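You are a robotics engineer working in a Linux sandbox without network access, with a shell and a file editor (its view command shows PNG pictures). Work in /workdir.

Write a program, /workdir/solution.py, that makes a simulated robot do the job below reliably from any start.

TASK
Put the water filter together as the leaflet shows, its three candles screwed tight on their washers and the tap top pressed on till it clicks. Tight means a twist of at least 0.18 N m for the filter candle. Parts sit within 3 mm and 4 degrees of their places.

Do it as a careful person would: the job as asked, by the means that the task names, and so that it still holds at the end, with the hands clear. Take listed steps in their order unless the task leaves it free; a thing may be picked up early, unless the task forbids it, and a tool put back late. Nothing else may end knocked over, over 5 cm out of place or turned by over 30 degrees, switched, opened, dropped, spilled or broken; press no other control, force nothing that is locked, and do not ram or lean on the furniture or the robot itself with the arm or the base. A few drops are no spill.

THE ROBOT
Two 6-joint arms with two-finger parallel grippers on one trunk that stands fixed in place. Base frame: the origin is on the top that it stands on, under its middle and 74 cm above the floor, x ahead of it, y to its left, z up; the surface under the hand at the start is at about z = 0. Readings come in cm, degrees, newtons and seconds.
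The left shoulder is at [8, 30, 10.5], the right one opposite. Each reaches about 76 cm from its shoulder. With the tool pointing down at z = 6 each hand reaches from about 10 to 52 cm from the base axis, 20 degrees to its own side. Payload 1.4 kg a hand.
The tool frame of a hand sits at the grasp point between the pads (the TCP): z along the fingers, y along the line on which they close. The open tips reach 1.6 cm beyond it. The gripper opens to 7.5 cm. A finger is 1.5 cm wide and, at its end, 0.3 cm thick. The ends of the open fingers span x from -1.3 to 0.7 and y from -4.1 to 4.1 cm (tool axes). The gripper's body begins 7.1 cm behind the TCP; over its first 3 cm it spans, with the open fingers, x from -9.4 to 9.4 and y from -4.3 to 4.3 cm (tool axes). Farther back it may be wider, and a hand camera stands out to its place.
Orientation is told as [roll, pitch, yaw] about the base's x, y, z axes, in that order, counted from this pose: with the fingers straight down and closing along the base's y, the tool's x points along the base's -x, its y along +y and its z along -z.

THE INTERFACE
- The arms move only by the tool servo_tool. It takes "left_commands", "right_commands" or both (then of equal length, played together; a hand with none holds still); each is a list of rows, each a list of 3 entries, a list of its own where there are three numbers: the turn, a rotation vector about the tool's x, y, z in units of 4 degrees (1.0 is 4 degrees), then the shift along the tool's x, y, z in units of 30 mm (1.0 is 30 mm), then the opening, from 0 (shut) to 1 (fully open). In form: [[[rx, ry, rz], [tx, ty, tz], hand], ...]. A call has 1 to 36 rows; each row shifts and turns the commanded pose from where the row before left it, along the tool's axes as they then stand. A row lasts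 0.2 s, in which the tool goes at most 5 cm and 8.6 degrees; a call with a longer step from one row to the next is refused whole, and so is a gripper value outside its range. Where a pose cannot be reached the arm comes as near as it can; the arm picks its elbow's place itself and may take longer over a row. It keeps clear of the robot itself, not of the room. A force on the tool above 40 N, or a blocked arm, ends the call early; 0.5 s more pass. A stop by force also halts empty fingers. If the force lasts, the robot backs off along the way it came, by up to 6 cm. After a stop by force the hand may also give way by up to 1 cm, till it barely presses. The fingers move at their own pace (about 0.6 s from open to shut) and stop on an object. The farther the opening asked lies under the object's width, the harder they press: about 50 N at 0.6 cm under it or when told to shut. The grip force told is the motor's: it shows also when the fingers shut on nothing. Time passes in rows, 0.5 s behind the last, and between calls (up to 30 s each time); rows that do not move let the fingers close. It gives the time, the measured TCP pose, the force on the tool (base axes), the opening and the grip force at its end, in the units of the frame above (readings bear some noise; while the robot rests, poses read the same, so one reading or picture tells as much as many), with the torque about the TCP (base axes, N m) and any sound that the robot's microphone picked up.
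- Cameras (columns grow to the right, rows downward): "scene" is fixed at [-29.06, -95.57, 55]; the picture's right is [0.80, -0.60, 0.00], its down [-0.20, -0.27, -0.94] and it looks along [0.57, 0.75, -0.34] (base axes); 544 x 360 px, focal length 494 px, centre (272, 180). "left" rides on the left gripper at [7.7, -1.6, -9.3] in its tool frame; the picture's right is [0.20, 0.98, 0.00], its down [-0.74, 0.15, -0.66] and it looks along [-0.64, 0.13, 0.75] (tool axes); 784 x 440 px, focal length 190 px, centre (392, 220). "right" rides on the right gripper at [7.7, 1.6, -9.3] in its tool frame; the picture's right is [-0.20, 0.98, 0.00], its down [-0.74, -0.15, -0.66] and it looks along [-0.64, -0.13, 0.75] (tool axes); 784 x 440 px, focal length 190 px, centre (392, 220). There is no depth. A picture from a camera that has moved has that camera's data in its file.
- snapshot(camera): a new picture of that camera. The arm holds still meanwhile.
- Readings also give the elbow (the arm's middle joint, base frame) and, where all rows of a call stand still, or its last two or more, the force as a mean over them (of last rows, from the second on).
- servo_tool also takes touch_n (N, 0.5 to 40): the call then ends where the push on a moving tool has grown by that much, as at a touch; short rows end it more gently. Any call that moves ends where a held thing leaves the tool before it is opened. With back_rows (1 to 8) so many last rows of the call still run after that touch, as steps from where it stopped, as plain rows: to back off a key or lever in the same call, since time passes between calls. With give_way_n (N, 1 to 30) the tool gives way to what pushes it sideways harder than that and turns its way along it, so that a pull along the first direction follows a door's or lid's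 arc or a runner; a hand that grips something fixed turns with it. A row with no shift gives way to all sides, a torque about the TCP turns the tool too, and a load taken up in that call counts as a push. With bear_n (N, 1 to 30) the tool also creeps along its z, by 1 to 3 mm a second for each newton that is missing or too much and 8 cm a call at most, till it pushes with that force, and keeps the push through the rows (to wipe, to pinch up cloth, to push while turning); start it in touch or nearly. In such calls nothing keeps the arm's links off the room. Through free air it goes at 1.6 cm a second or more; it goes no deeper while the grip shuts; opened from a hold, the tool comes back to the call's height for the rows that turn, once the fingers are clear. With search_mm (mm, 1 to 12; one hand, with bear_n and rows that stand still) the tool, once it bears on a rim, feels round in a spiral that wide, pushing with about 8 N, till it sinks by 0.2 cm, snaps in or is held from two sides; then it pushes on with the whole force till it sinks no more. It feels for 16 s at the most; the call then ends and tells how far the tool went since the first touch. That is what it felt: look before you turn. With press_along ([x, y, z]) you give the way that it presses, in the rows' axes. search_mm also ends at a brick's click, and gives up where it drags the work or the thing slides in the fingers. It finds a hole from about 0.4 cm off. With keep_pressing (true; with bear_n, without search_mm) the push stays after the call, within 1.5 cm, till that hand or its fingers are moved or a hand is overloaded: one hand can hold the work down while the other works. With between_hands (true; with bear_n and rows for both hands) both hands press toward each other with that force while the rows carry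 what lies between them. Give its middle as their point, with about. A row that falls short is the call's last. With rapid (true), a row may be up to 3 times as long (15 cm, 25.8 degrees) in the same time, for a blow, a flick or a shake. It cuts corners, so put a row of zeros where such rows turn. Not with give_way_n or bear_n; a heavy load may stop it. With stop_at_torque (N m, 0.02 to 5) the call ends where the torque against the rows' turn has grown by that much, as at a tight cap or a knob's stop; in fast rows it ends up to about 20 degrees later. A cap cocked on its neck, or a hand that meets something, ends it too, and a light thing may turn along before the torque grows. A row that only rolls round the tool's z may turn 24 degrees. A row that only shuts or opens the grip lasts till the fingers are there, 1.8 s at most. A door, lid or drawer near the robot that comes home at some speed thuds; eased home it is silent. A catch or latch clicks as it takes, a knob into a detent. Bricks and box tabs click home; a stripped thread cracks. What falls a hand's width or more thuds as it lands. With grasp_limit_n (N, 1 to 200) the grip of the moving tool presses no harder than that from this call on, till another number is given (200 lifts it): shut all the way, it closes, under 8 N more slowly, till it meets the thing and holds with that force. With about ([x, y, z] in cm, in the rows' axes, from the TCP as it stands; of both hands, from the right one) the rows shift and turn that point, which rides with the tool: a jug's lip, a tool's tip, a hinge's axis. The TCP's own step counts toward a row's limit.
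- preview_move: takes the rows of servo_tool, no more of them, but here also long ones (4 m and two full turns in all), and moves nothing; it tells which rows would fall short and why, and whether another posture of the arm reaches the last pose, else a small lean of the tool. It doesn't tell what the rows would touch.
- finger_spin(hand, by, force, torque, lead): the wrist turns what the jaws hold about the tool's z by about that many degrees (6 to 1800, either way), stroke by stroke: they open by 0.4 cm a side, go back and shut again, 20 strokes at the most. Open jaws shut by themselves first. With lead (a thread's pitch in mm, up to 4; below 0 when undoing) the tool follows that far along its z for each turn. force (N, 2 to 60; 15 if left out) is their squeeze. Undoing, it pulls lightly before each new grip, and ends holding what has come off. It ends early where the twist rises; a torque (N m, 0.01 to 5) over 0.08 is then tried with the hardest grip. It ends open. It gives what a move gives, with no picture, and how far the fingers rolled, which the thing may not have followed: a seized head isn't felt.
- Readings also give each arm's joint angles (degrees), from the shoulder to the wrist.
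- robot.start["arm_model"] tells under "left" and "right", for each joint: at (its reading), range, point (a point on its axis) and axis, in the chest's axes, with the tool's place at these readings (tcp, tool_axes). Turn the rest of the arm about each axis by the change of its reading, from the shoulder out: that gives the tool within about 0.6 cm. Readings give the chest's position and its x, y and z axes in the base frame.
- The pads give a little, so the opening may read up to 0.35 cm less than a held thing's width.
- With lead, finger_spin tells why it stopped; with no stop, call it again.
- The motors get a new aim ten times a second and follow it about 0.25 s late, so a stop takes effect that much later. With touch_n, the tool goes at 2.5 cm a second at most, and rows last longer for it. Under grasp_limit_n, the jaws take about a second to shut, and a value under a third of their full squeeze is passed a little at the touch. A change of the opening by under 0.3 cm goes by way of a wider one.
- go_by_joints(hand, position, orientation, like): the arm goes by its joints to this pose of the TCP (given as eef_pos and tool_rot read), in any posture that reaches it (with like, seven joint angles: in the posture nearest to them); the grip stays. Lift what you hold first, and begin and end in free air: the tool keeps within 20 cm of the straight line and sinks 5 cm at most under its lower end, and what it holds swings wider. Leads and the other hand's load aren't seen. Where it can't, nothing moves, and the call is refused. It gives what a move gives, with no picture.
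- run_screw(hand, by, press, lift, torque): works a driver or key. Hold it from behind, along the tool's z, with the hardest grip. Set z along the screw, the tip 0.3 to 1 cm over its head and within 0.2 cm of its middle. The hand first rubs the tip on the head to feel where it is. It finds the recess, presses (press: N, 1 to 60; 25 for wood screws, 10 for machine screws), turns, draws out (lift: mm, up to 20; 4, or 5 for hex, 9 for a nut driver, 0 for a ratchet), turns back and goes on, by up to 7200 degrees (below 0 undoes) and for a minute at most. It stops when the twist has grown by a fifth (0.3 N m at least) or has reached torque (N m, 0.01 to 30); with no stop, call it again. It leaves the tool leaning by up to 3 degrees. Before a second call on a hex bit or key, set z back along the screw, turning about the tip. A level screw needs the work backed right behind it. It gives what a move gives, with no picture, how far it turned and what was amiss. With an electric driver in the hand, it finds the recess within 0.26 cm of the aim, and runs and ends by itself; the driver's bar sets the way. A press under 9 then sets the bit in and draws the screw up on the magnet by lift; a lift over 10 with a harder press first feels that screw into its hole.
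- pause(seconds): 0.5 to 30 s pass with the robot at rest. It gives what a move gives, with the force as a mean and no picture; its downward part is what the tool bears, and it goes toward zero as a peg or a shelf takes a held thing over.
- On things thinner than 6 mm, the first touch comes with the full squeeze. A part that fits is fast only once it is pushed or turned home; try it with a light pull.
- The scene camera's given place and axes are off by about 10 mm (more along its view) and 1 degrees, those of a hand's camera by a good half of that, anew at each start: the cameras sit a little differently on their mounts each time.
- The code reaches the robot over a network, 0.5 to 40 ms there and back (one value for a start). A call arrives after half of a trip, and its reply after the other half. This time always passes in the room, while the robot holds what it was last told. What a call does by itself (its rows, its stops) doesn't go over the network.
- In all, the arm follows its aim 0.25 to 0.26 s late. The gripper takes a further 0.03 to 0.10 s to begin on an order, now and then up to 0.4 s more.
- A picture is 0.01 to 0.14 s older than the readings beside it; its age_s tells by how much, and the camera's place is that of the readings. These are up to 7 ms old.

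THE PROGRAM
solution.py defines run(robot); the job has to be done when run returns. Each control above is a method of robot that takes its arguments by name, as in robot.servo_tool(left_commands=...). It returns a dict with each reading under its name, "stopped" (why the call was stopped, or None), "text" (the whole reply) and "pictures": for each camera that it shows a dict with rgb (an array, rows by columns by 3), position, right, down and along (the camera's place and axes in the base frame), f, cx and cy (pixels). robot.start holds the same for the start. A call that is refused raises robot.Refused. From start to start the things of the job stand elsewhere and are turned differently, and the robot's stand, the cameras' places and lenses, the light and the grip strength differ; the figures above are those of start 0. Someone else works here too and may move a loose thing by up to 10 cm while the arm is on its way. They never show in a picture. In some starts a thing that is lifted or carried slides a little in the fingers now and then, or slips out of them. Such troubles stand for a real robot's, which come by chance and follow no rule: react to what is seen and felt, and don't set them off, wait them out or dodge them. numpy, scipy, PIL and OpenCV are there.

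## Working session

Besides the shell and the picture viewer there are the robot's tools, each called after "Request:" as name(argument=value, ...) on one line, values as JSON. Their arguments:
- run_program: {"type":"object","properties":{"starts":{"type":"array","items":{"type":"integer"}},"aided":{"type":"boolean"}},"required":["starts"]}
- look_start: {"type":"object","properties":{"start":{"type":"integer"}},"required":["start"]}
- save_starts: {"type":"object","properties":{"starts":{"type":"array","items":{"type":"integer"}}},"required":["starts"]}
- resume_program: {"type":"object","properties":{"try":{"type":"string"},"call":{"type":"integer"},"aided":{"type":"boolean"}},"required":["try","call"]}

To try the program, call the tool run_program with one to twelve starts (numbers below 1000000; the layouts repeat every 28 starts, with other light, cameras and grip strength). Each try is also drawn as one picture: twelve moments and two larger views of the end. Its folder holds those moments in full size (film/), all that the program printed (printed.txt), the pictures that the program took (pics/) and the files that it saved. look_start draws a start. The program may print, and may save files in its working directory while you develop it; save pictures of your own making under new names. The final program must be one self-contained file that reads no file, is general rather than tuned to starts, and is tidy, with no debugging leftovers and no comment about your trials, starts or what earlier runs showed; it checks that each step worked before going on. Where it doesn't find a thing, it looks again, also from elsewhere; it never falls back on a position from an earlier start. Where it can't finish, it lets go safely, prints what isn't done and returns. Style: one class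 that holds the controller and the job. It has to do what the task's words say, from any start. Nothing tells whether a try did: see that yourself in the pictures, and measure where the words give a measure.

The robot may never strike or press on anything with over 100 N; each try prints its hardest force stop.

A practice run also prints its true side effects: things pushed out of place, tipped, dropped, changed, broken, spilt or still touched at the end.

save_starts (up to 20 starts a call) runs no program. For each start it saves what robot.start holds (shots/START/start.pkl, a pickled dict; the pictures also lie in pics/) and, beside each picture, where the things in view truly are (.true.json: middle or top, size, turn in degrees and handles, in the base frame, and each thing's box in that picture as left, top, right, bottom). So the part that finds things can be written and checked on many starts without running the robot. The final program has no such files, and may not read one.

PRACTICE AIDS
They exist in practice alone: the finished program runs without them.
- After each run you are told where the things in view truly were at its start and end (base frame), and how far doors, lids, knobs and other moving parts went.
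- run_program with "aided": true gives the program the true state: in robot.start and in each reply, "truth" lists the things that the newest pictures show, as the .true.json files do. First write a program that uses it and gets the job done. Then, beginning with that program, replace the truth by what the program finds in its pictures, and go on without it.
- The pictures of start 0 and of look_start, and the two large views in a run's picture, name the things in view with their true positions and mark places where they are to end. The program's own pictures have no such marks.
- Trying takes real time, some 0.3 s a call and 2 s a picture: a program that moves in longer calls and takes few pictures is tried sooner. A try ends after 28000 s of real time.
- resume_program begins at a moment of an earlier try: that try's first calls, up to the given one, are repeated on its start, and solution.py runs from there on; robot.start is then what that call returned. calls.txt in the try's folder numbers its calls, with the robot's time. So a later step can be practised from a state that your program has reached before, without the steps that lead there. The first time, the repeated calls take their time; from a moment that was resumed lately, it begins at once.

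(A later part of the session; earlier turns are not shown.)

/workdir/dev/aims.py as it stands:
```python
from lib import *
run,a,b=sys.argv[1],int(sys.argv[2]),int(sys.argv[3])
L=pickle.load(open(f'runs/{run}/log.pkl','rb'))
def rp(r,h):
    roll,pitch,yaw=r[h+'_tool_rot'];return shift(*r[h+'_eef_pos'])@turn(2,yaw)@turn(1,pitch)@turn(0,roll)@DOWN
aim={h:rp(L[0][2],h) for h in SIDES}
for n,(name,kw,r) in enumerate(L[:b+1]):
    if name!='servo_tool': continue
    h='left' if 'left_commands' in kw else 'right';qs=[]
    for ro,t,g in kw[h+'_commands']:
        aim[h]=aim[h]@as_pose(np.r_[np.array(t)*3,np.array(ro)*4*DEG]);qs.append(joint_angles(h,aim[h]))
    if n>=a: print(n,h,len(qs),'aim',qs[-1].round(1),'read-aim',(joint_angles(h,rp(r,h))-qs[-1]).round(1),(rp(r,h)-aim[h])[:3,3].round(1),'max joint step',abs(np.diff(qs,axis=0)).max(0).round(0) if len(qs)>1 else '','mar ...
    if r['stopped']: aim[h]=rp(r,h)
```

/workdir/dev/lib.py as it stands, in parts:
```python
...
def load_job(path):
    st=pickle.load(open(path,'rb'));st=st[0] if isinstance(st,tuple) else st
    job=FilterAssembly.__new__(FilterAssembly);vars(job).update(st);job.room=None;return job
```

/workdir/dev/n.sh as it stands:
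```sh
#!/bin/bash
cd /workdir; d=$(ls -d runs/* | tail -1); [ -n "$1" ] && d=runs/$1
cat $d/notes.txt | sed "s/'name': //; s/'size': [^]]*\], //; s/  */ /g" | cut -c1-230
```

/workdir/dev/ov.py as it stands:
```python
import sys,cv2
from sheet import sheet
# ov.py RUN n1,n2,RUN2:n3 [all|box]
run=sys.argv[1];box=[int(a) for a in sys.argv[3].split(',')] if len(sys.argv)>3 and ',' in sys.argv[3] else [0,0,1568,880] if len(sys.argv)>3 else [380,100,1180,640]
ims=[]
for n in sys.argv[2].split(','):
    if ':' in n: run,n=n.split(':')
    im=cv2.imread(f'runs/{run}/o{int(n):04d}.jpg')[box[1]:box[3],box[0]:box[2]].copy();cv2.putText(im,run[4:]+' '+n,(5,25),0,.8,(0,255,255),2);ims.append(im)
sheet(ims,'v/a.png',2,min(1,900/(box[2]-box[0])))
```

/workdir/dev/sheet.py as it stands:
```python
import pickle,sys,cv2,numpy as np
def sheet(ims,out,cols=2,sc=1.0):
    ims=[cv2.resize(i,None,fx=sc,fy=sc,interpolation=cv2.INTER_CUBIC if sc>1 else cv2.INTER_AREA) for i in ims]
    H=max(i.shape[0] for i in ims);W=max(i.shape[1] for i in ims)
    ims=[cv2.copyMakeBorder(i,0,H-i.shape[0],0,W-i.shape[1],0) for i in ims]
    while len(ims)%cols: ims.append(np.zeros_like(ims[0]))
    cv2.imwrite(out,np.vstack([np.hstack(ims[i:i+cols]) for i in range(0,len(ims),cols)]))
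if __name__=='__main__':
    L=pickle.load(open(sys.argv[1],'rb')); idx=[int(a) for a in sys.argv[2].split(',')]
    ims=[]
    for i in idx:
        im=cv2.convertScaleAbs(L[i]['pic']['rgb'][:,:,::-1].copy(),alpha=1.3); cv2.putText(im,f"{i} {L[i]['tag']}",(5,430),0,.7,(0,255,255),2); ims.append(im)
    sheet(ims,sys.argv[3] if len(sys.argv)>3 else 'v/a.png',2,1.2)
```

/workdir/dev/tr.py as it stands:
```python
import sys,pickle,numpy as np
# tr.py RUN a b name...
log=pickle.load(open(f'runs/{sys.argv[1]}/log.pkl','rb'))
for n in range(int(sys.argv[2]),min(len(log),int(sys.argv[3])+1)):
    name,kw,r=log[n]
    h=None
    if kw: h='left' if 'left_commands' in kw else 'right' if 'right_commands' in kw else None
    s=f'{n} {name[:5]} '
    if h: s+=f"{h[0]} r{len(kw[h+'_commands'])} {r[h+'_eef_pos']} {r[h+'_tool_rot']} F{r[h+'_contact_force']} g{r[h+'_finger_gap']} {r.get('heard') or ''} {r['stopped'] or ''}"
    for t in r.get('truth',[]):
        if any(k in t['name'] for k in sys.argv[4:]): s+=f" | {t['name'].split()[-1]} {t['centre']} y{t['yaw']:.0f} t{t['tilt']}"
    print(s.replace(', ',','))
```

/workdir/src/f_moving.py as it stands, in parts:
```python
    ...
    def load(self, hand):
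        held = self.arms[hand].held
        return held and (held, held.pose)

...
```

Request:
run_program(starts=[38,39,40,42,43,45,46,48,49,50,34,35], aided=true)

```text
start 38: the program ran to its end; ended at 30 s after 16 calls; force stops 0; side effects: none; picture: runs/023_start38/film.png
truly, at the start (base frame, cm): water filter base middle [39.7, 0.0, 8.8], turned -90.0 degrees; tap seal middle [54.1, -2.8, 1.3], turned 34.0 degrees; candle deck middle [34.4, 30.2, 2.1], turned -94.0 degrees; sealing washer middle [14.7, -16.2, 0.4], turned 106.0 degrees; sealing washer middle [10.9, 4.4, 0.4], turned 38.0 degrees; sealing washer middle [22.9, -8.2, 0.4], turned 80.0 degrees; upper tank middle [65.2, 14.5, 5.6], turned -9.0 degrees; filter lid middle [31.3, -30.5, 1.4], turned -90.0 degrees; strainer cup middle [47.4, -17.8, 1.4], turned -57.0 degrees; filler cap middle [48.1, -30.8, 1.5], turned -104.0 degrees; tap top middle [37.9, -17.5, 1.6], turned -79.0 degrees; filter candle middle [21.1, 5.8, 4.2], turned -50.0 degrees; filter candle middle [44.8, 15.6, 4.2], turned 166.0 degrees; filter candle middle [25.3, 14.0, 4.2], turned -65.0 degrees; idli mould middle [46.5, -47.3, 2.1], turned -110.0 degrees; idli mould middle [30.0, -48.3, 2.1], turned -55.0 degrees
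truly, at the end (base frame, cm): water filter base middle [39.7, 0.0, 8.8], turned -90.0 degrees; candle deck middle [34.4, 30.2, 2.1], turned -94.0 degrees; sealing washer middle [14.7, -16.2, 0.4], turned 106.0 degrees; sealing washer middle [10.9, 4.4, 0.4], turned 38.0 degrees; sealing washer middle [22.9, -8.2, 0.4], turned 80.0 degrees; upper tank middle [65.2, 14.5, 5.6], turned -9.0 degrees; filter lid middle [31.3, -30.5, 1.4], turned -90.0 degrees; strainer cup middle [47.4, -17.8, 1.4], turned -57.0 degrees; filler cap middle [48.1, -30.8, 1.5], turned -104.0 degrees; tap top middle [37.9, -17.5, 1.6], turned -79.0 degrees; filter candle middle [21.1, 5.8, 4.2], turned -50.0 degrees; filter candle middle [44.8, 15.6, 4.2], turned 166.0 degrees; filter candle middle [25.3, 14.0, 4.2], turned -65.0 degrees
14 parts in 16 calls

start 39: the program ran to its end; ended at 44 s after 20 calls; force stops 0; side effects: none; picture: runs/023_start39/film.png
truly, at the start (base frame, cm): water filter base middle [39.7, 0.0, 8.8], turned -90.0 degrees; tap seal middle [54.3, -5.6, 1.3], turned -13.0 degrees; candle deck middle [24.1, 29.1, 2.1], turned 168.0 degrees; sealing washer middle [42.4, -15.6, 0.4], turned -150.0 degrees; sealing washer middle [15.5, -25.6, 0.4], turned 11.0 degrees; upper tank middle [53.6, 24.3, 5.6], turned -179.0 degrees; filter lid middle [32.4, -29.0, 1.4], turned -96.0 degrees; strainer cup middle [51.3, -17.7, 1.4], turned -88.0 degrees; filler cap middle [49.4, -30.2, 1.5], turned -122.0 degrees; filter candle middle [39.4, 18.7, 4.2], turned 165.0 degrees; filter candle middle [21.7, 1.3, 4.2], turned 166.0 degrees; filter candle middle [27.7, -15.8, 4.2], turned -4.0 degrees; idli mould middle [46.5, -47.3, 2.1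], turned -110.0 degrees; idli mould middle [30.0, -48.3, 2.1], turned -55.0 degrees; water filter leaflet middle [66.9, -20.0, 13.3], turned -90.0 degrees; steamer hood middle [51.0, -65.0, 8.8], turned -90.0 degrees
truly, at the end (base frame, cm): water filter base middle [39.7, 0.0, 8.8], turned -90.0 degrees; tap seal middle [54.3, -5.6, 1.3], turned -13.0 degrees; candle deck middle [24.1, 29.1, 2.1], turned 168.0 degrees; sealing washer middle [20.2, -15.1, 0.4], turned 93.0 degrees; sealing washer middle [42.4, -15.6, 0.4], turned -150.0 degrees; sealing washer middle [15.5, -25.6, 0.4], turned 11.0 degrees; upper tank middle [53.6, 24.3, 5.6], turned -179.0 degrees; filter lid middle [32.4, -29.0, 1.4], turned -96.0 degrees; strainer cup middle [51.3, -17.7, 1.4], turned -88.0 degrees; filler cap middle [49.4, -30.2, 1.5], turned -122.0 degrees; tap top middle [18.9, -6.7, 1.6], turned -58.0 degrees; filter candle middle [39.4, 18.7, 4.2], turned 165.0 degrees; filter candle middle [21.7, 1.3, 4.2], turned 166.0 degrees; filter candle middle [27.7, -15.8, 4.2], turned -4.0 degrees; idli mould middle [30.0, -48.3, 2.1], turned -55.0 degrees; idli mould middle [46.5, -47.3, 2.1], turned -110.0 degrees
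14 parts in 20 calls

start 40: the program ran to its end; ended at 30 s after 16 calls; force stops 0; side effects: none; picture: runs/023_start40/film.png
truly, at the start (base frame, cm): water filter base middle [41.8, 4.8, 8.8], turned -94.0 degrees; candle deck middle [32.6, 33.3, 2.1], turned -86.0 degrees; sealing washer middle [40.9, -11.5, 0.4], turned 49.0 degrees; upper tank middle [55.3, 28.8, 5.6], turned 166.0 degrees; filter lid middle [30.5, -25.5, 1.4], turned -90.0 degrees; strainer cup middle [50.0, -10.9, 1.4], turned -91.0 degrees; filler cap middle [48.3, -23.7, 1.5], turned -7.0 degrees; tap top middle [16.2, -23.0, 1.6], turned 67.0 degrees; filter candle middle [22.8, -7.6, 4.2], turned -50.0 degrees; filter candle middle [16.0, 17.9, 4.2], turned 155.0 degrees; idli mould middle [46.5, -42.3, 2.1], turned -110.0 degrees; idli mould middle [30.0, -43.3, 2.1], turned -55.0 degrees; water filter leaflet middle [66.9, -15.0, 13.3], turned -90.0 degrees; steamer hood middle [51.0, -60.0, 8.8], turned -90.0 degrees; idli mould middle [27.9, -59.0, 2.1], turned -90.0 degrees
truly, at the end (base frame, cm): water filter base middle [41.8, 4.8, 8.8], turned -94.0 degrees; tap seal middle [11.2, -3.1, 1.3], turned 118.0 degrees; candle deck middle [32.6, 33.3, 2.1], turned -86.0 degrees; sealing washer middle [16.0, 25.3, 0.4], turned -86.0 degrees; sealing washer middle [40.9, -11.5, 0.4], turned 49.0 degrees; sealing washer middle [10.3, -14.4, 0.4], turned 96.0 degrees; upper tank middle [55.3, 28.8, 5.6], turned 166.0 degrees; filter lid middle [30.5, -25.5, 1.4], turned -90.0 degrees; strainer cup middle [50.0, -10.9, 1.4], turned -91.0 degrees; filler cap middle [48.3, -23.7, 1.5], turned -7.0 degrees; tap top middle [16.2, -23.0, 1.6],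 turned 67.0 degrees; filter candle middle [22.8, -7.6, 4.2], turned -50.0 degrees; filter candle middle [16.0, 17.9, 4.2], turned 155.0 degrees; filter candle middle [20.2, 5.2, 4.2], turned -4.0 degrees; idli mould middle [30.0, -43.3, 2.1], turned -55.0 degrees
14 parts in 16 calls

start 42: the program ran to its end; ended at 33 s after 16 calls; force stops 0; side effects: none; picture: runs/023_start42/film.png
truly, at the start (base frame, cm): water filter base middle [40.7, 5.6, 8.8], turned -90.0 degrees; candle deck middle [34.7, 36.6, 2.1], turned 6.0 degrees; sealing washer middle [19.4, 12.7, 0.4], turned -138.0 degrees; sealing washer middle [35.1, -8.6, 0.4], turned -86.0 degrees; sealing washer middle [21.0, 3.1, 0.4], turned 159.0 degrees; upper tank middle [63.5, 26.8, 5.6], turned -21.0 degrees; filter lid middle [20.3, -16.7, 1.4], turned 11.0 degrees; strainer cup middle [48.0, -10.3, 1.4], turned 19.0 degrees; filler cap middle [51.1, -22.3, 1.5], turned -1.0 degrees; tap top middle [36.1, -17.1, 1.6], turned 67.0 degrees; filter candle middle [16.0, 33.0, 4.2], turned -21.0 degrees; filter candle middle [8.0, 16.0, 4.2], turned -41.0 degrees; filter candle middle [22.6, 21.4, 4.2], turned -66.0 degrees; idli mould middle [46.5, -37.3, 2.1], turned -110.0 degrees; idli mould middle [30.0, -38.3, 2.1], turned -55.0 degrees; steamer hood middle [51.0, -55.0, 8.8], turned -90.0 degrees
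truly, at the end (base frame, cm): water filter base middle [40.7, 5.6, 8.8], turned -90.0 degrees; candle deck middle [34.7, 36.6, 2.1], turned 6.0 degrees; sealing washer middle [19.4, 12.7, 0.4], turned -138.0 degrees; sealing washer middle [35.1, -8.6, 0.4], turned -86.0 degrees; upper tank middle [63.5, 26.8, 5.6], turned -21.0 degrees; filter lid middle [20.3, -16.7, 1.4], turned 11.0 degrees; strainer cup middle [48.0, -10.3, 1.4], turned 19.0 degrees; filler cap middle [51.1, -22.3, 1.5], turned -1.0 degrees; tap top middle [36.1, -17.1, 1.6], turned 67.0 degrees; filter candle middle [16.0, 33.0, 4.2], turned -21.0 degrees; filter candle middle [8.0, 16.0, 4.2], turned -41.0 degrees; filter candle middle [22.6, 21.4, 4.2], turned -66.0 degrees; idli mould middle [30.0, -38.3, 2.1], turned -55.0 degrees; idli mould middle [46.5, -37.3, 2.1], turned -110.0 degrees; idli mould middle [27.9, -54.0, 2.1], turned -90.0 degrees; steamer hood middle [51.0, -55.0, 8.8], turned -90.0 degrees
14 parts in 16 calls

start 43: the program ran to its end; ended at 130 s after 124 calls; force stops 1, the hardest at 79 N; side effects: none; picture: runs/023_start43/film.png
truly, at the start (base frame, cm): water filter base middle [39.7, 5.0, 8.8], turned -90.0 degrees; tap seal middle [14.6, -2.9, 1.3], turned -162.0 degrees; candle deck middle [33.8, 34.2, 2.1], turned -89.0 degrees; sealing washer middle [36.6, -9.6, 0.4], turned 50.0 degrees; sealing washer middle [13.1, -10.0, 0.4], turned 88.0 degrees; upper tank middle [62.3, 24.4, 5.6], turned -88.0 degrees; filter lid middle [30.5, -25.5, 1.4], turned -90.0 degrees; strainer cup middle [49.1, -12.8, 1.4], turned 88.0 degrees; filler cap middle [48.9, -24.3, 1.5], turned -82.0 degrees; filter candle middle [19.3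, 32.9, 4.2], turned 63.0 degrees; filter candle middle [30.7, 19.2, 4.2], turned 110.0 degrees; filter candle middle [16.7, 8.0, 4.2], turned 66.0 degrees; idli mould middle [46.5, -42.3, 2.1], turned -110.0 degrees; idli mould middle [30.0, -43.3, 2.1], turned -55.0 degrees; water filter leaflet middle [66.9, -15.0, 13.3], turned -90.0 degrees; steamer hood middle [51.0, -60.0, 8.8], turned -90.0 degrees
truly, at the end (base frame, cm): water filter base middle [39.7, 5.0, 8.8], turned -90.0 degrees; tap seal middle [14.6, -2.9, 1.3], turned -162.0 degrees; candle deck middle [33.8, 34.2, 2.1], turned -89.0 degrees; sealing washer middle [36.6, -9.6, 0.4], turned 50.0 degrees; sealing washer middle [13.1, -10.0, 0.4], turned 88.0 degrees; sealing washer middle [27.5, -8.9, 0.4], turned -63.0 degrees; upper tank middle [62.3, 24.4, 5.6], turned -88.0 degrees; filter lid middle [30.5, -25.5, 1.4], turned -90.0 degrees; strainer cup middle [49.1, -12.8, 1.4], turned 88.0 degrees; filler cap middle [48.9, -24.3, 1.5], turned -82.0 degrees; tap top middle [20.8, -5.6, 1.6], turned -61.0 degrees; filter candle middle [19.3, 32.9, 4.2], turned 63.0 degrees; filter candle middle [30.7, 19.2, 4.2], turned 110.0 degrees; filter candle middle [16.7, 8.0, 4.2], turned 66.0 degrees; idli mould middle [30.0, -43.3, 2.1], turned -55.0 degrees; idli mould middle [46.5, -42.3, 2.1], turned -110.0 degrees
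13 parts in 124 calls

start 45: the program ran to its end; ended at 37 s after 16 calls; force stops 0; side effects: none; picture: runs/023_start45/film.png
truly, at the start (base frame, cm): water filter base middle [37.7, 34.6, 8.8], turned -90.0 degrees; tap seal middle [18.9, 30.0, 1.3], turned 68.0 degrees; candle deck middle [33.8, 63.7, 2.1], turned -97.0 degrees; sealing washer middle [33.0, 12.8, 0.4], turned 34.0 degrees; sealing washer middle [14.9, 24.8, 0.4], turned -93.0 degrees; sealing washer middle [33.0, 20.3, 0.4], turned 137.0 degrees; upper tank middle [64.2, 52.7, 5.6], turned 162.0 degrees; filter lid middle [19.9, 6.5, 1.4], turned 90.0 degrees; strainer cup middle [44.6, 16.8, 1.4], turned 81.0 degrees; filler cap middle [49.5, 3.5, 1.5], turned 100.0 degrees; tap top middle [40.5, 3.8, 1.6], turned -69.0 degrees; filter candle middle [32.9, 48.5, 4.2], turned -23.0 degrees; filter candle middle [13.0, 50.1, 4.2], turned -14.0 degrees; filter candle middle [15.6, 39.9, 4.2], turned -39.0 degrees; steamer hood middle [51.4, -30.0, 8.8], turned -90.0 degrees; idli mould middle [27.9, -29.0, 2.1], turned -90.0 degrees
truly, at the end (base frame, cm): water filter base middle [37.7, 34.6, 8.8], turned -90.0 degrees; tap seal middle [18.9, 30.0, 1.3], turned 68.0 degrees; candle deck middle [33.8, 63.7, 2.1], turned -97.0 degrees; sealing washer middle [33.0, 12.8, 0.4], turned 34.0 degrees; sealing washer middle [14.9, 24.8, 0.4], turned -93.0 degrees; sealing washer middle [33.0, 20.3, 0.4], turned 137.0 degrees; upper tank middle [64.2, 52.7, 5.6], turned 162.0 degrees; filter lid middle [19.9, 6.5, 1.4], turned 90.0 degrees; strainer cup middle [44.6, 16.8, 1.4], turned 81.0 degrees; filler cap middle [49.5, 3.5, 1.5], turned 100.0 degrees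; tap top middle [40.5, 3.8, 1.6], turned -69.0 degrees; filter candle middle [32.9, 48.5, 4.2], turned -23.0 degrees; filter candle middle [13.0, 50.1, 4.2], turned -14.0 degrees; filter candle middle [15.6, 39.9, 4.2], turned -39.0 degrees; idli mould middle [30.0, -13.3, 2.1], turned -55.0 degrees; idli mould middle [27.9, -29.0, 2.1], turned -90.0 degrees
14 parts in 16 calls

start 46: the program ran to its end; ended at 30 s after 16 calls; force stops 0; side effects: none; picture: runs/023_start46/film.png
truly, at the start (base frame, cm): water filter base middle [38.1, 19.1, 8.8], turned -88.0 degrees; candle deck middle [26.8, 45.9, 2.1], turned -96.0 degrees; sealing washer middle [20.1, 0.3, 0.4], turned 7.0 degrees; sealing washer middle [12.2, -0.4, 0.4], turned 178.0 degrees; upper tank middle [52.1, 44.0, 5.6], turned -91.0 degrees; filter lid middle [27.4, -12.2, 1.4], turned -88.0 degrees; strainer cup middle [42.1, 2.8, 1.4], turned -12.0 degrees; filler cap middle [43.1, -13.6, 1.5], turned -153.0 degrees; tap top middle [19.9, 13.2, 1.6], turned -65.0 degrees; filter candle middle [20.4, 21.6, 4.2], turned 0.0 degrees; filter candle middle [12.1, 19.4, 4.2], turned -144.0 degrees; filter candle middle [18.3, 30.7, 4.2], turned -41.0 degrees; idli mould middle [41.5, -32.3, 2.1], turned -110.0 degrees; idli mould middle [25.0, -33.3, 2.1], turned -55.0 degrees; steamer hood middle [46.0, -50.0, 8.8], turned -90.0 degrees; idli mould middle [22.9, -49.0, 2.1], turned -90.0 degrees
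truly, at the end (base frame, cm): water filter base middle [38.1, 19.1, 8.8], turned -88.0 degrees; tap seal middle [53.1, 23.3, 1.3], turned 55.0 degrees; candle deck middle [26.8, 45.9, 2.1], turned -96.0 degrees; sealing washer middle [20.1, 0.3, 0.4], turned 7.0 degrees; sealing washer middle [5.1, 7.3, 0.4], turned 102.0 degrees; sealing washer middle [12.2, -0.4, 0.4], turned 178.0 degrees; upper tank middle [52.1, 44.0, 5.6], turned -91.0 degrees; filter lid middle [27.4, -12.2, 1.4], turned -88.0 degrees; strainer cup middle [42.1, 2.8, 1.4], turned -12.0 degrees; filler cap middle [43.1, -13.6, 1.5], turned -153.0 degrees; tap top middle [19.9, 13.2, 1.6], turned -65.0 degrees; filter candle middle [20.4, 21.6, 4.2], turned 0.0 degrees; filter candle middle [12.1, 19.4, 4.2], turned -144.0 degrees; filter candle middle [18.3, 30.7, 4.2], turned -41.0 degrees; idli mould middle [25.0, -33.3, 2.1], turned -55.0 degrees; water filter leaflet middle [61.9, -5.0, 13.3], turned -90.0 degrees
14 parts in 16 calls

start 48: the program ran to its end; ended at 28 s after 16 calls; force stops 0; side effects: none; picture: runs/023_start48/film.png
truly, at the start (base frame, cm): water filter base middle [39.7, 5.0, 8.8], turned -90.0 degrees; candle deck middle [28.5, 35.3, 2.1], turned -1.0 degrees; sealing washer middle [14.4, 10.0, 0.4], turned -13.0 degrees; sealing washer middle [22.7, -0.2, 0.4], turned -74.0 degrees; upper tank middle [56.5, 36.1, 5.6], turned -169.0 degrees; filter lid middle [23.9, -24.4, 1.4], turned -88.0 degrees; strainer cup middle [49.6, -11.9, 1.4], turned -104.0 degrees; filler cap middle [47.8, -24.5, 1.5], turned -21.0 degrees; tap top middle [45.3, 18.7, 1.6], turned -15.0 degrees; filter candle middle [15.6, -3.2, 4.2], turned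 101.0 degrees; filter candle middle [13.6, 21.6, 4.2], turned -71.0 degrees; filter candle middle [33.7, 19.3, 4.2], turned -176.0 degrees; idli mould middle [46.5, -42.3, 2.1], turned -110.0 degrees; idli mould middle [30.0, -43.3, 2.1], turned -55.0 degrees; water filter leaflet middle [66.9, -15.0, 13.3], turned -90.0 degrees; steamer hood middle [51.0, -60.0, 8.8], turned -90.0 degrees
truly, at the end (base frame, cm): water filter base middle [39.7, 5.0, 8.8], turned -90.0 degrees; tap seal middle [50.0, 23.2, 1.3], turned 111.0 degrees; candle deck middle [28.5, 35.3, 2.1], turned -1.0 degrees; sealing washer middle [14.4, 10.0, 0.4], turned -13.0 degrees; sealing washer middle [22.7, -0.2, 0.4], turned -74.0 degrees; sealing washer middle [23.7, -11.3, 0.4], turned -36.0 degrees; upper tank middle [56.5, 36.1, 5.6], turned -169.0 degrees; filter lid middle [23.9, -24.4, 1.4], turned -88.0 degrees; strainer cup middle [49.6, -11.9, 1.4], turned -104.0 degrees; filler cap middle [47.8, -24.5, 1.5], turned -21.0 degrees; tap top middle [45.3, 18.7, 1.6], turned -15.0 degrees; filter candle middle [12.0, -3.2, 4.2], turned 101.0 degrees; filter candle middle [13.6, 21.6, 4.2], turned -71.0 degrees; filter candle middle [33.7, 19.3, 4.2], turned -176.0 degrees; idli mould middle [30.0, -43.3, 2.1], turned -55.0 degrees
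14 parts in 16 calls

start 49: the program ran to its end; ended at 36 s after 16 calls; force stops 0; side effects: none; picture: runs/023_start49/film.png
truly, at the start (base frame, cm): water filter base middle [32.3, 10.4, 8.8], turned -91.0 degrees; candle deck middle [28.8, 37.9, 2.1], turned -85.0 degrees; sealing washer middle [12.7, -10.0, 0.4], turned -10.0 degrees; sealing washer middle [9.5, 6.3, 0.4], turned 44.0 degrees; sealing washer middle [10.7, -3.2, 0.4], turned -160.0 degrees; upper tank middle [51.1, 36.5, 5.6], turned -15.0 degrees; filter lid middle [25.5, -20.5, 1.4], turned -90.0 degrees; strainer cup middle [40.8, -5.5, 1.4], turned -87.0 degrees; filler cap middle [43.9, -20.1, 1.5], turned -14.0 degrees; tap top middle [16.6, -2.3, 1.6], turned 159.0 degrees; filter candle middle [14.1, 40.9, 4.2], turned 9.0 degrees; filter candle middle [14.2, 17.3, 4.2], turned 151.0 degrees; filter candle middle [1.1, 11.8, 4.2], turned -151.0 degrees; idli mould middle [41.5, -37.3, 2.1], turned -110.0 degrees; idli mould middle [25.0, -38.3, 2.1], turned -55.0 degrees; steamer hood middle [46.0, -55.0, 8.8], turned -90.0 degrees
truly, at the end (base frame, cm): water filter base middle [32.3, 10.4, 8.8], turned -91.0 degrees; tap seal middle [22.5, -2.3, 1.3], turned 177.0 degrees; candle deck middle [28.8, 37.9, 2.1], turned -85.0 degrees; sealing washer middle [9.5, 6.3, 0.4], turned 44.0 degrees; sealing washer middle [10.7, -3.2, 0.4], turned -160.0 degrees; upper tank middle [51.1, 36.5, 5.6], turned -15.0 degrees; filter lid middle [25.5, -20.5, 1.4], turned -90.0 degrees; strainer cup middle [40.8, -5.5, 1.4], turned -87.0 degrees; filler cap middle [43.9, -20.1, 1.5], turned -14.0 degrees; tap top middle [16.6, -2.3, 1.6], turned 159.0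 degrees; filter candle middle [14.1, 40.9, 4.2], turned 9.0 degrees; filter candle middle [14.2, 17.3, 4.2], turned 151.0 degrees; filter candle middle [1.1, 11.8, 4.2], turned -151.0 degrees; idli mould middle [25.0, -38.3, 2.1], turned -55.0 degrees
14 parts in 16 calls

start 50: the program ran to its end; ended at 81 s after 32 calls; force stops 0; side effects: none; picture: runs/023_start50/film.png
truly, at the start (base frame, cm): water filter base middle [36.0, 12.5, 8.8], turned -91.0 degrees; tap seal middle [26.3, -1.8, 1.3], turned 72.0 degrees; candle deck middle [27.6, 39.6, 2.1], turned -179.0 degrees; sealing washer middle [19.3, -7.1, 0.4], turned 44.0 degrees; sealing washer middle [6.8, 5.6, 0.4], turned -175.0 degrees; sealing washer middle [17.1, 2.5, 0.4], turned -27.0 degrees; upper tank middle [49.0, 35.1, 5.6], turned 104.0 degrees; filter lid middle [25.5, -20.5, 1.4], turned -90.0 degrees; strainer cup middle [42.1, -7.5, 1.4], turned -38.0 degrees; filler cap middle [41.4, -19.7, 1.5], turned -102.0 degrees; tap top middle [9.8, -13.0, 1.6], turned 39.0 degrees; filter candle middle [15.0, 24.5, 4.2], turned -66.0 degrees; filter candle middle [57.2, 18.8, 4.2], turned 139.0 degrees; filter candle middle [15.8, 10.5, 4.2], turned -16.0 degrees; idli mould middle [41.5, -37.3, 2.1], turned -110.0 degrees; idli mould middle [25.0, -38.3, 2.1], turned -55.0 degrees
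truly, at the end (base frame, cm): water filter base middle [36.0, 12.5, 8.8], turned -91.0 degrees; tap seal middle [26.3, -1.8, 1.3], turned 72.0 degrees; candle deck middle [27.6, 39.6, 2.1], turned -179.0 degrees; sealing washer middle [19.3, -7.1, 0.4], turned 44.0 degrees; sealing washer middle [6.8, 5.6, 0.4], turned -175.0 degrees; sealing washer middle [17.1, 2.5, 0.4], turned -27.0 degrees; upper tank middle [49.0, 35.1, 5.6], turned 104.0 degrees; filter lid middle [25.5, -20.5, 1.4], turned -90.0 degrees; strainer cup middle [42.1, -7.5, 1.4], turned -38.0 degrees; filler cap middle [41.4, -19.7, 1.5], turned -102.0 degrees; tap top middle [9.8, -13.0, 1.6], turned 39.0 degrees; filter candle middle [15.0, 24.5, 4.2], turned -66.0 degrees; filter candle middle [57.2, 18.8, 4.2], turned 139.0 degrees; filter candle middle [15.8, 10.5, 4.2], turned -16.0 degrees; idli mould middle [25.0, -38.3, 2.1], turned -55.0 degrees; idli mould middle [41.5, -37.3, 2.1], turned -110.0 degrees
14 parts in 32 calls

start 34: the program ran to its end; ended at 28 s after 16 calls; force stops 0; side effects: none; picture: runs/023_start34/film.png
truly, at the start (base frame, cm): water filter base middle [39.7, 5.0, 8.8], turned -90.0 degrees; tap seal middle [19.0, -0.3, 1.3], turned 57.0 degrees; candle deck middle [26.0, 34.8, 2.1], turned 169.0 degrees; sealing washer middle [33.0, -12.3, 0.4], turned -128.0 degrees; sealing washer middle [22.2, -7.7, 0.4], turned -130.0 degrees; sealing washer middle [24.4, 2.8, 0.4], turned -93.0 degrees; upper tank middle [51.5, 27.9, 5.6], turned 43.0 degrees; filter lid middle [30.5, -25.5, 1.4], turned -90.0 degrees; strainer cup middle [49.4, -10.1, 1.4], turned 6.0 degrees; filler cap middle [47.3, -26.5, 1.5], turned 116.0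 degrees; tap top middle [17.8, -16.5, 1.6], turned 34.0 degrees; filter candle middle [29.5, 19.1, 4.2], turned 61.0 degrees; filter candle middle [17.0, 8.7, 4.2], turned -106.0 degrees; filter candle middle [18.2, 17.1, 4.2], turned -61.0 degrees; idli mould middle [46.5, -42.3, 2.1], turned -110.0 degrees; idli mould middle [30.0, -43.3, 2.1], turned -55.0 degrees
truly, at the end (base frame, cm): water filter base middle [35.2, 0.7, 8.8], turned -90.0 degrees; tap seal middle [19.0, -0.3, 1.3], turned 57.0 degrees; candle deck middle [26.0, 34.8, 2.1], turned 169.0 degrees; sealing washer middle [33.0, -12.3, 0.4], turned -128.0 degrees; sealing washer middle [22.2, -7.7, 0.4], turned -130.0 degrees; sealing washer middle [24.4, 2.8, 0.4], turned -93.0 degrees; upper tank middle [51.5, 27.9, 5.6], turned 43.0 degrees; filter lid middle [30.5, -25.5, 1.4], turned -90.0 degrees; strainer cup middle [49.4, -10.1, 1.4], turned 6.0 degrees; filler cap middle [47.3, -26.5, 1.5], turned 116.0 degrees; tap top middle [17.8, -16.5, 1.6], turned 34.0 degrees; filter candle middle [29.5, 19.1, 4.2], turned 61.0 degrees; filter candle middle [17.0, 8.7, 4.2], turned -106.0 degrees; filter candle middle [18.2, 17.1, 4.2], turned -61.0 degrees; idli mould middle [30.0, -43.3, 2.1], turned -55.0 degrees
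14 parts in 16 calls

start 35: the program ran to its end; ended at 28 s after 16 calls; force stops 0; side effects: none; picture: runs/023_start35/film.png
truly, at the start (base frame, cm): water filter base middle [39.7, 5.0, 8.8], turned -90.0 degrees; tap seal middle [54.2, -5.7, 1.3], turned -69.0 degrees; candle deck middle [32.3, 35.9, 2.1], turned -96.0 degrees; sealing washer middle [34.6, 19.6, 0.4], turned 80.0 degrees; sealing washer middle [29.5, -12.0, 0.4], turned 99.0 degrees; sealing washer middle [14.4, -13.5, 0.4], turned 125.0 degrees; upper tank middle [53.0, 24.7, 5.6], turned -5.0 degrees; filter lid middle [30.5, -25.5, 1.4], turned -90.0 degrees; strainer cup middle [40.9, -9.8, 1.4], turned -88.0 degrees; filler cap middle [47.5, -25.4, 1.5], turned -62.0 degrees; tap top middle [54.8, 11.4, 1.6], turned -179.0 degrees; filter candle middle [18.2, 6.2, 4.2], turned 41.0 degrees; filter candle middle [25.1, 20.9, 4.2], turned -149.0 degrees; filter candle middle [9.9, 1.1, 4.2], turned 124.0 degrees; idli mould middle [46.5, -42.3, 2.1], turned -110.0 degrees; idli mould middle [30.0, -43.3, 2.1], turned -55.0 degrees
truly, at the end (base frame, cm): water filter base middle [39.7, 5.0, 8.8], turned -90.0 degrees; candle deck middle [32.3, 35.9, 2.1], turned -96.0 degrees; sealing washer middle [34.6, 19.6, 0.4], turned 80.0 degrees; sealing washer middle [29.5, -12.0, 0.4], turned 99.0 degrees; sealing washer middle [14.4, -13.5, 0.4], turned 125.0 degrees; upper tank middle [53.0, 24.7, 5.6], turned -5.0 degrees; filter lid middle [30.5, -25.5, 1.4], turned -90.0 degrees; strainer cup middle [40.9, -9.8, 1.4], turned -88.0 degrees; filler cap middle [47.5, -25.4, 1.5], turned -62.0 degrees; tap top middle [54.8, 11.4, 1.6], turned -179.0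 degrees; filter candle middle [18.2, 6.2, 4.2], turned 41.0 degrees; filter candle middle [25.1, 20.9, 4.2], turned -149.0 degrees; filter candle middle [9.9, 1.1, 4.2], turned 124.0 degrees; idli mould middle [30.0, -43.3, 2.1], turned -55.0 degrees
14 parts in 16 calls
```

```bash
cd /workdir; dev/n.sh 023_start43 | head -40 | cut -c1-160; python3 dev/tr.py 023_start43 1 34 zzz | grep servo; grep -c . runs/023_start43/calls.txt
```

```text
0 look left 
0 look right 
2 look left 
4 look right 
6 look left washer n8 sh1.00 col0.55 sur0 BAD
8 look right 
10 look left strainer n16 sh0.58 col0.82 sur1 BAD
12 look right 
14 look left 
16 look right tank n29 sh0.31 col0.52 sur25 BAD
17 servo_tool HEARD None STOPPED stopped in row 8 (left hand): the force on the tool passed its limit at 79 N (the readings are from after the stop); the comman
checkpoint 0 call 124
checkpoint end call 124
1 servo l r11 [39.79,29.76,23.39] [-0.4,-23.1,0.0] F[2.1,0.4,1.1] g7.49  
3 servo r r11 [39.89,-29.87,23.25] [0.3,-22.6,-0.2] F[-2.3,0.5,-0.8] g7.5  
5 servo l r25 [5.36,12.91,18.98] [-1.8,-40.0,-49.4] F[-0.1,0.3,0.9] g7.49  
7 servo r r19 [10.2,-14.21,13.9] [-0.5,-10.3,33.6] F[1.1,0.0,1.1] g7.5  
9 servo l r18 [22.36,25.03,14.16] [-1.8,-10.6,26.0] F[-0.7,-1.0,0.3] g7.49  
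11 servo r r5 [12.32,-6.76,13.88] [0.6,-5.0,33.5] F[-0.4,-0.7,-1.6] g7.5  
13 servo l r11 [21.11,38.16,13.91] [-1.2,-10.3,70.5] F[0.0,-0.5,0.0] g7.49  
15 servo r r8 [17.64,-18.2,13.82] [1.0,-9.7,3.5] F[0.5,0.2,0.5] g7.5  
17 servo l r15 [22.98,38.11,16.0] [8.9,2.6,71.6] F[-20.6,-8.3,-3.9] g7.5  stopped in row 8 (left hand): the force on the tool passed its limit at 79 N (the readings are from after the stop); the commanded pose is now the measured one
18 servo l r14 [21.89,38.15,15.88] [9.1,2.2,68.0] F[-2.8,0.6,-0.2] g7.49  
19 servo l r23 [21.88,38.15,15.88] [9.2,2.2,67.9] F[-1.7,-0.2,-0.1] g7.49  
20 servo l r13 [21.87,38.15,15.88] [9.2,2.2,67.9] F[-1.9,1.1,0.4] g7.49  
21 servo l r16 [21.87,38.15,15.88] [9.2,2.2,67.9] F[-1.3,-0.5,0.3] g7.49  
22 servo l r21 [21.87,38.15,15.88] [9.2,2.2,67.9] F[-2.4,1.0,-0.6] g7.49  
23 servo l r15 [21.87,38.15,15.88] [9.2,2.2,67.9] F[-0.9,0.6,0.0] g7.49  
24 servo l r14 [21.87,38.15,15.88] [9.2,2.2,67.9] F[-1.4,0.1,0.9] g7.49  
25 servo l r13 [21.87,38.15,15.89] [9.2,2.2,67.9] F[-1.4,0.2,0.7] g7.49  
26 servo l r23 [21.87,38.15,15.89] [9.2,2.2,67.9] F[-3.0,0.8,-0.9] g7.49  
27 servo l r16 [21.87,38.15,15.89] [9.2,2.2,67.9] F[-1.9,-0.3,0.6] g7.49  
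28 servo l r21 [21.86,38.15,15.89] [9.2,2.2,67.9] F[-2.0,0.7,-0.4] g7.49  
29 servo l r15 [21.86,38.15,15.89] [9.2,2.2,67.9] F[-2.0,0.3,-0.1] g7.49  
30 servo l r14 [21.86,38.15,15.89] [9.2,2.2,67.9] F[-0.5,0.5,-0.4] g7.49  
31 servo l r13 [21.86,38.15,15.89] [9.2,2.2,67.9] F[-2.1,0.3,0.4] g7.49  
32 servo l r23 [21.86,38.15,15.89] [9.2,2.2,67.9] F[-1.1,1.0,-0.3] g7.49  
33 servo l r16 [21.86,38.15,15.89] [9.2,2.2,67.9] F[-1.1,-0.3,0.8] g7.49  
34 servo l r21 [21.86,38.15,15.89] [9.2,2.2,67.8] F[-1.4,0.8,-0.4] g7.49  
124
```

View /workdir/runs/023_start43/film.png

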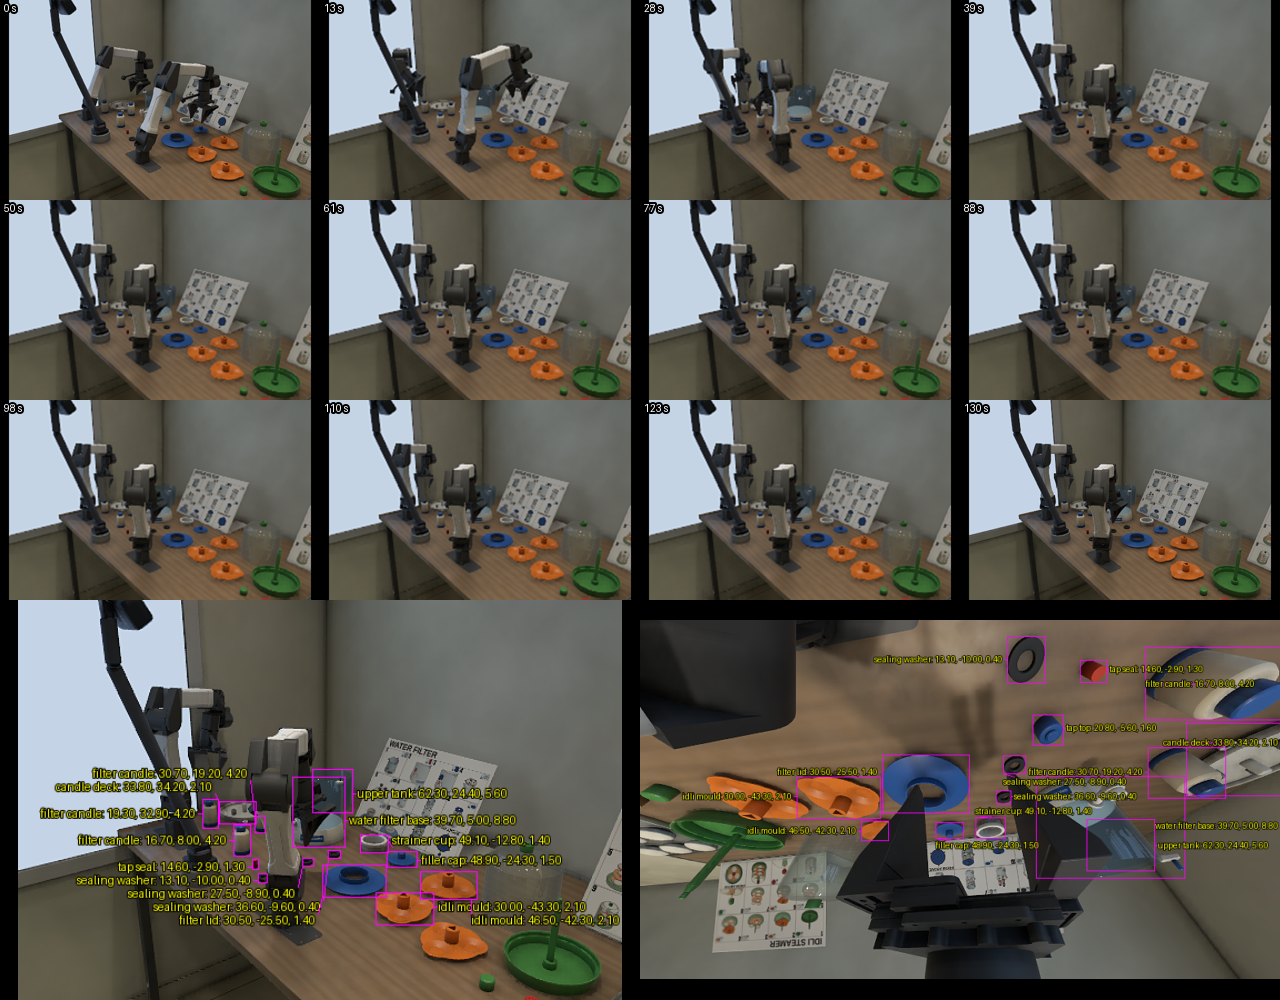

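```bash
cd /workdir; python3 - <<'E'
import pickle
L=pickle.load(open('runs/023_start43/log.pkl','rb'))
for n in (17,18,19): print(n,L[n][2]['stopped'],'|',[l for l in L[n][2]['text'].split('\n') if not l.startswith(('left_','right_','chest','time'))],L[n][2]['left_joint angles'])
E
python3 dev/aims.py 023_start43 13 18 | cut -c1-200; cat > dev/t15.py <<'E'
from lib import *
for f in sorted(glob.glob('runs/02[123]*/ck_0.pkl')):
    job=load_job(f);L=pickle.load(open(f.replace('ck_0','log'),'rb'))
    b=[t for t in L[0][2]['truth'] if 'base' in t['name']];m=[t for n,k,r in L[:30] for t in r.get('truth',[]) if 'mould' in t['name'] and t['yaw']==-55]
    print(f[5:16],job.wall,b and b[0]['centre'],m and m[0]['centre'], m and job.wall-m[0]['centre'][1])
E
python3 dev/t15.py; python3 dev/ov.py 023_start43 2,10,14,6 all
```

```text
17 stopped in row 8 (left hand): the force on the tool passed its limit at 79 N (the readings are from after the stop); the commanded pose is now the measured one | ["left joints allow a turn about the tool's z of: [0.0, 0.0]", 'stops so far: 1, the hardest at 79 N', 'stopped in row 8 (left hand): the force on the tool passed its limit at 79 N (the readings are from after the stop); the commanded pose is now the measured one'] [-30.1, -3.8, 0.0, 101.4, 90.2, 94.9, 41.7]
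18 None | ['left hand out of reach, approached as far as the arm can: row 1 (row 1: joint 4 at its end (1 is at the shoulder); short by 0.4 cm and 1.0 degrees)', "left joints allow a turn about the tool's z of: [0.0, 0.0]", 'stops so far: 1, the hardest at 79 N'] [-30.3, -5.9, 0.0, 103.5, 89.7, 95.9, 37.9]
19 None | ['left hand out of reach, approached as far as the arm can: row 2 (row 2: joint 4 at its end (1 is at the shoulder); short by 0.4 cm and 1.0 degrees)', "left joints allow a turn about the tool's z of: [0.0, 0.0]", 'stops so far: 1, the hardest at 79 N'] [-30.3, -5.9, 0.0, 103.5, 89.7, 95.9, 37.9]
13 left 11 aim [ 32.2 -22.6 118.6  75.4  -5.4 -38.1] read-aim [-0.1  0.  -0.2 -0.  -0.   0.3] [0.  0.  0.1] max joint step [6. 0. 0. 0. 0. 0.] margin 9.6 None ["left joints allow a turn about the tool
15 right 8 aim [ 41.2 -23.3 118.9  76.3   5.2  37.2] read-aim [ 0.1 -0.1  0.2 -0.3 -0.   0.2] [ 0.   0.1 -0.1] max joint step [6. 4. 3. 0. 1. 0.] margin 8.7 None ["right joints allow a turn about the 
17 left 15 aim [15.3 33.6 61.1 54.3  1.9 -0.8] read-aim [ 14.7 -37.4  40.3  35.9  -6.8 -40.9] [-31.5  -4.5   2.4] max joint step [2. 6. 6. 2. 1. 4.] margin 9.9 stopped in row 8 (left hand): the force 
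18 left 14 aim [ 10.3  35.3  58.9  58.4 -23.3 -39.6] read-aim [ 20.1 -41.2  44.6  31.3  17.5   1.7] [-32.6  -4.7   2.4] max joint step [2. 4. 5. 4. 2. 0.] margin -4.8 None ['left hand out of reach, ap
021_start0/ 48.0 [39.7, 5.0, 8.8] [30.0, -43.3, 2.1] 91.3
021_start1/ 83.0 [36.8, 40.2, 8.8] [25.0, -8.3, 2.1] 91.3
021_start2/ 58.0 [40.8, 13.5, 8.8] [30.0, -33.3, 2.1] 91.3
021_start3/ 58.0 [39.1, 12.3, 8.8] [30.0, -33.3, 2.1] 91.3
021_start4/ 68.0 [39.7, 25.0, 8.8] [30.0, -23.3, 2.1] 91.3
021_start5/ 48.0 [37.8, 4.8, 8.8] [30.0, -43.3, 2.1] 91.3
022_start10 45.0 [39.7, 0.0, 8.8] [30.0, -48.3, 2.1] 93.3
022_start11 44.0 [39.7, 0.0, 8.8] [30.0, -48.3, 2.1] 92.3
022_start6/ 48.0 [39.7, 5.0, 8.8] [30.0, -43.3, 2.1] 91.3
022_start7/ 48.0 [39.7, 5.0, 8.8] [30.0, -43.3, 2.1] 91.3
022_start8/ 49.0 [40.0, 2.8, 8.8] [30.0, -43.3, 2.1] 92.3
022_start9/ 50.0 [40.8, 2.8, 8.8] [30.0, -43.3, 2.1] 93.3
023_start34 47.0 [39.7, 5.0, 8.8] [30.0, -43.3, 2.1] 90.3
023_start35 48.0 [39.7, 5.0, 8.8] [30.0, -43.3, 2.1] 91.3
023_start38 44.0 [39.7, 0.0, 8.8] [30.0, -48.3, 2.1] 92.3
023_start39 45.0 [39.7, 0.0, 8.8] [30.0, -48.3, 2.1] 93.3
023_start40 48.0 [41.8, 4.8, 8.8] [30.0, -43.3, 2.1] 91.3
023_start42 53.0 [40.7, 5.6, 8.8] [30.0, -38.3, 2.1] 91.3
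023_start43 58.0 [39.7, 5.0, 8.8] [30.0, -43.3, 2.1] 101.3
023_start45 78.0 [37.7, 34.6, 8.8] [30.0, -13.3, 2.1] 91.3
023_start46 57.0 [38.1, 19.1, 8.8] [25.0, -33.3, 2.1] 90.3
023_start48 48.0 [39.7, 5.0, 8.8] [30.0, -43.3, 2.1] 91.3
023_start49 54.0 [32.3, 10.4, 8.8] [25.0, -38.3, 2.1] 92.3
023_start50 54.0 [36.0, 12.5, 8.8] [25.0, -38.3, 2.1] 92.3
```

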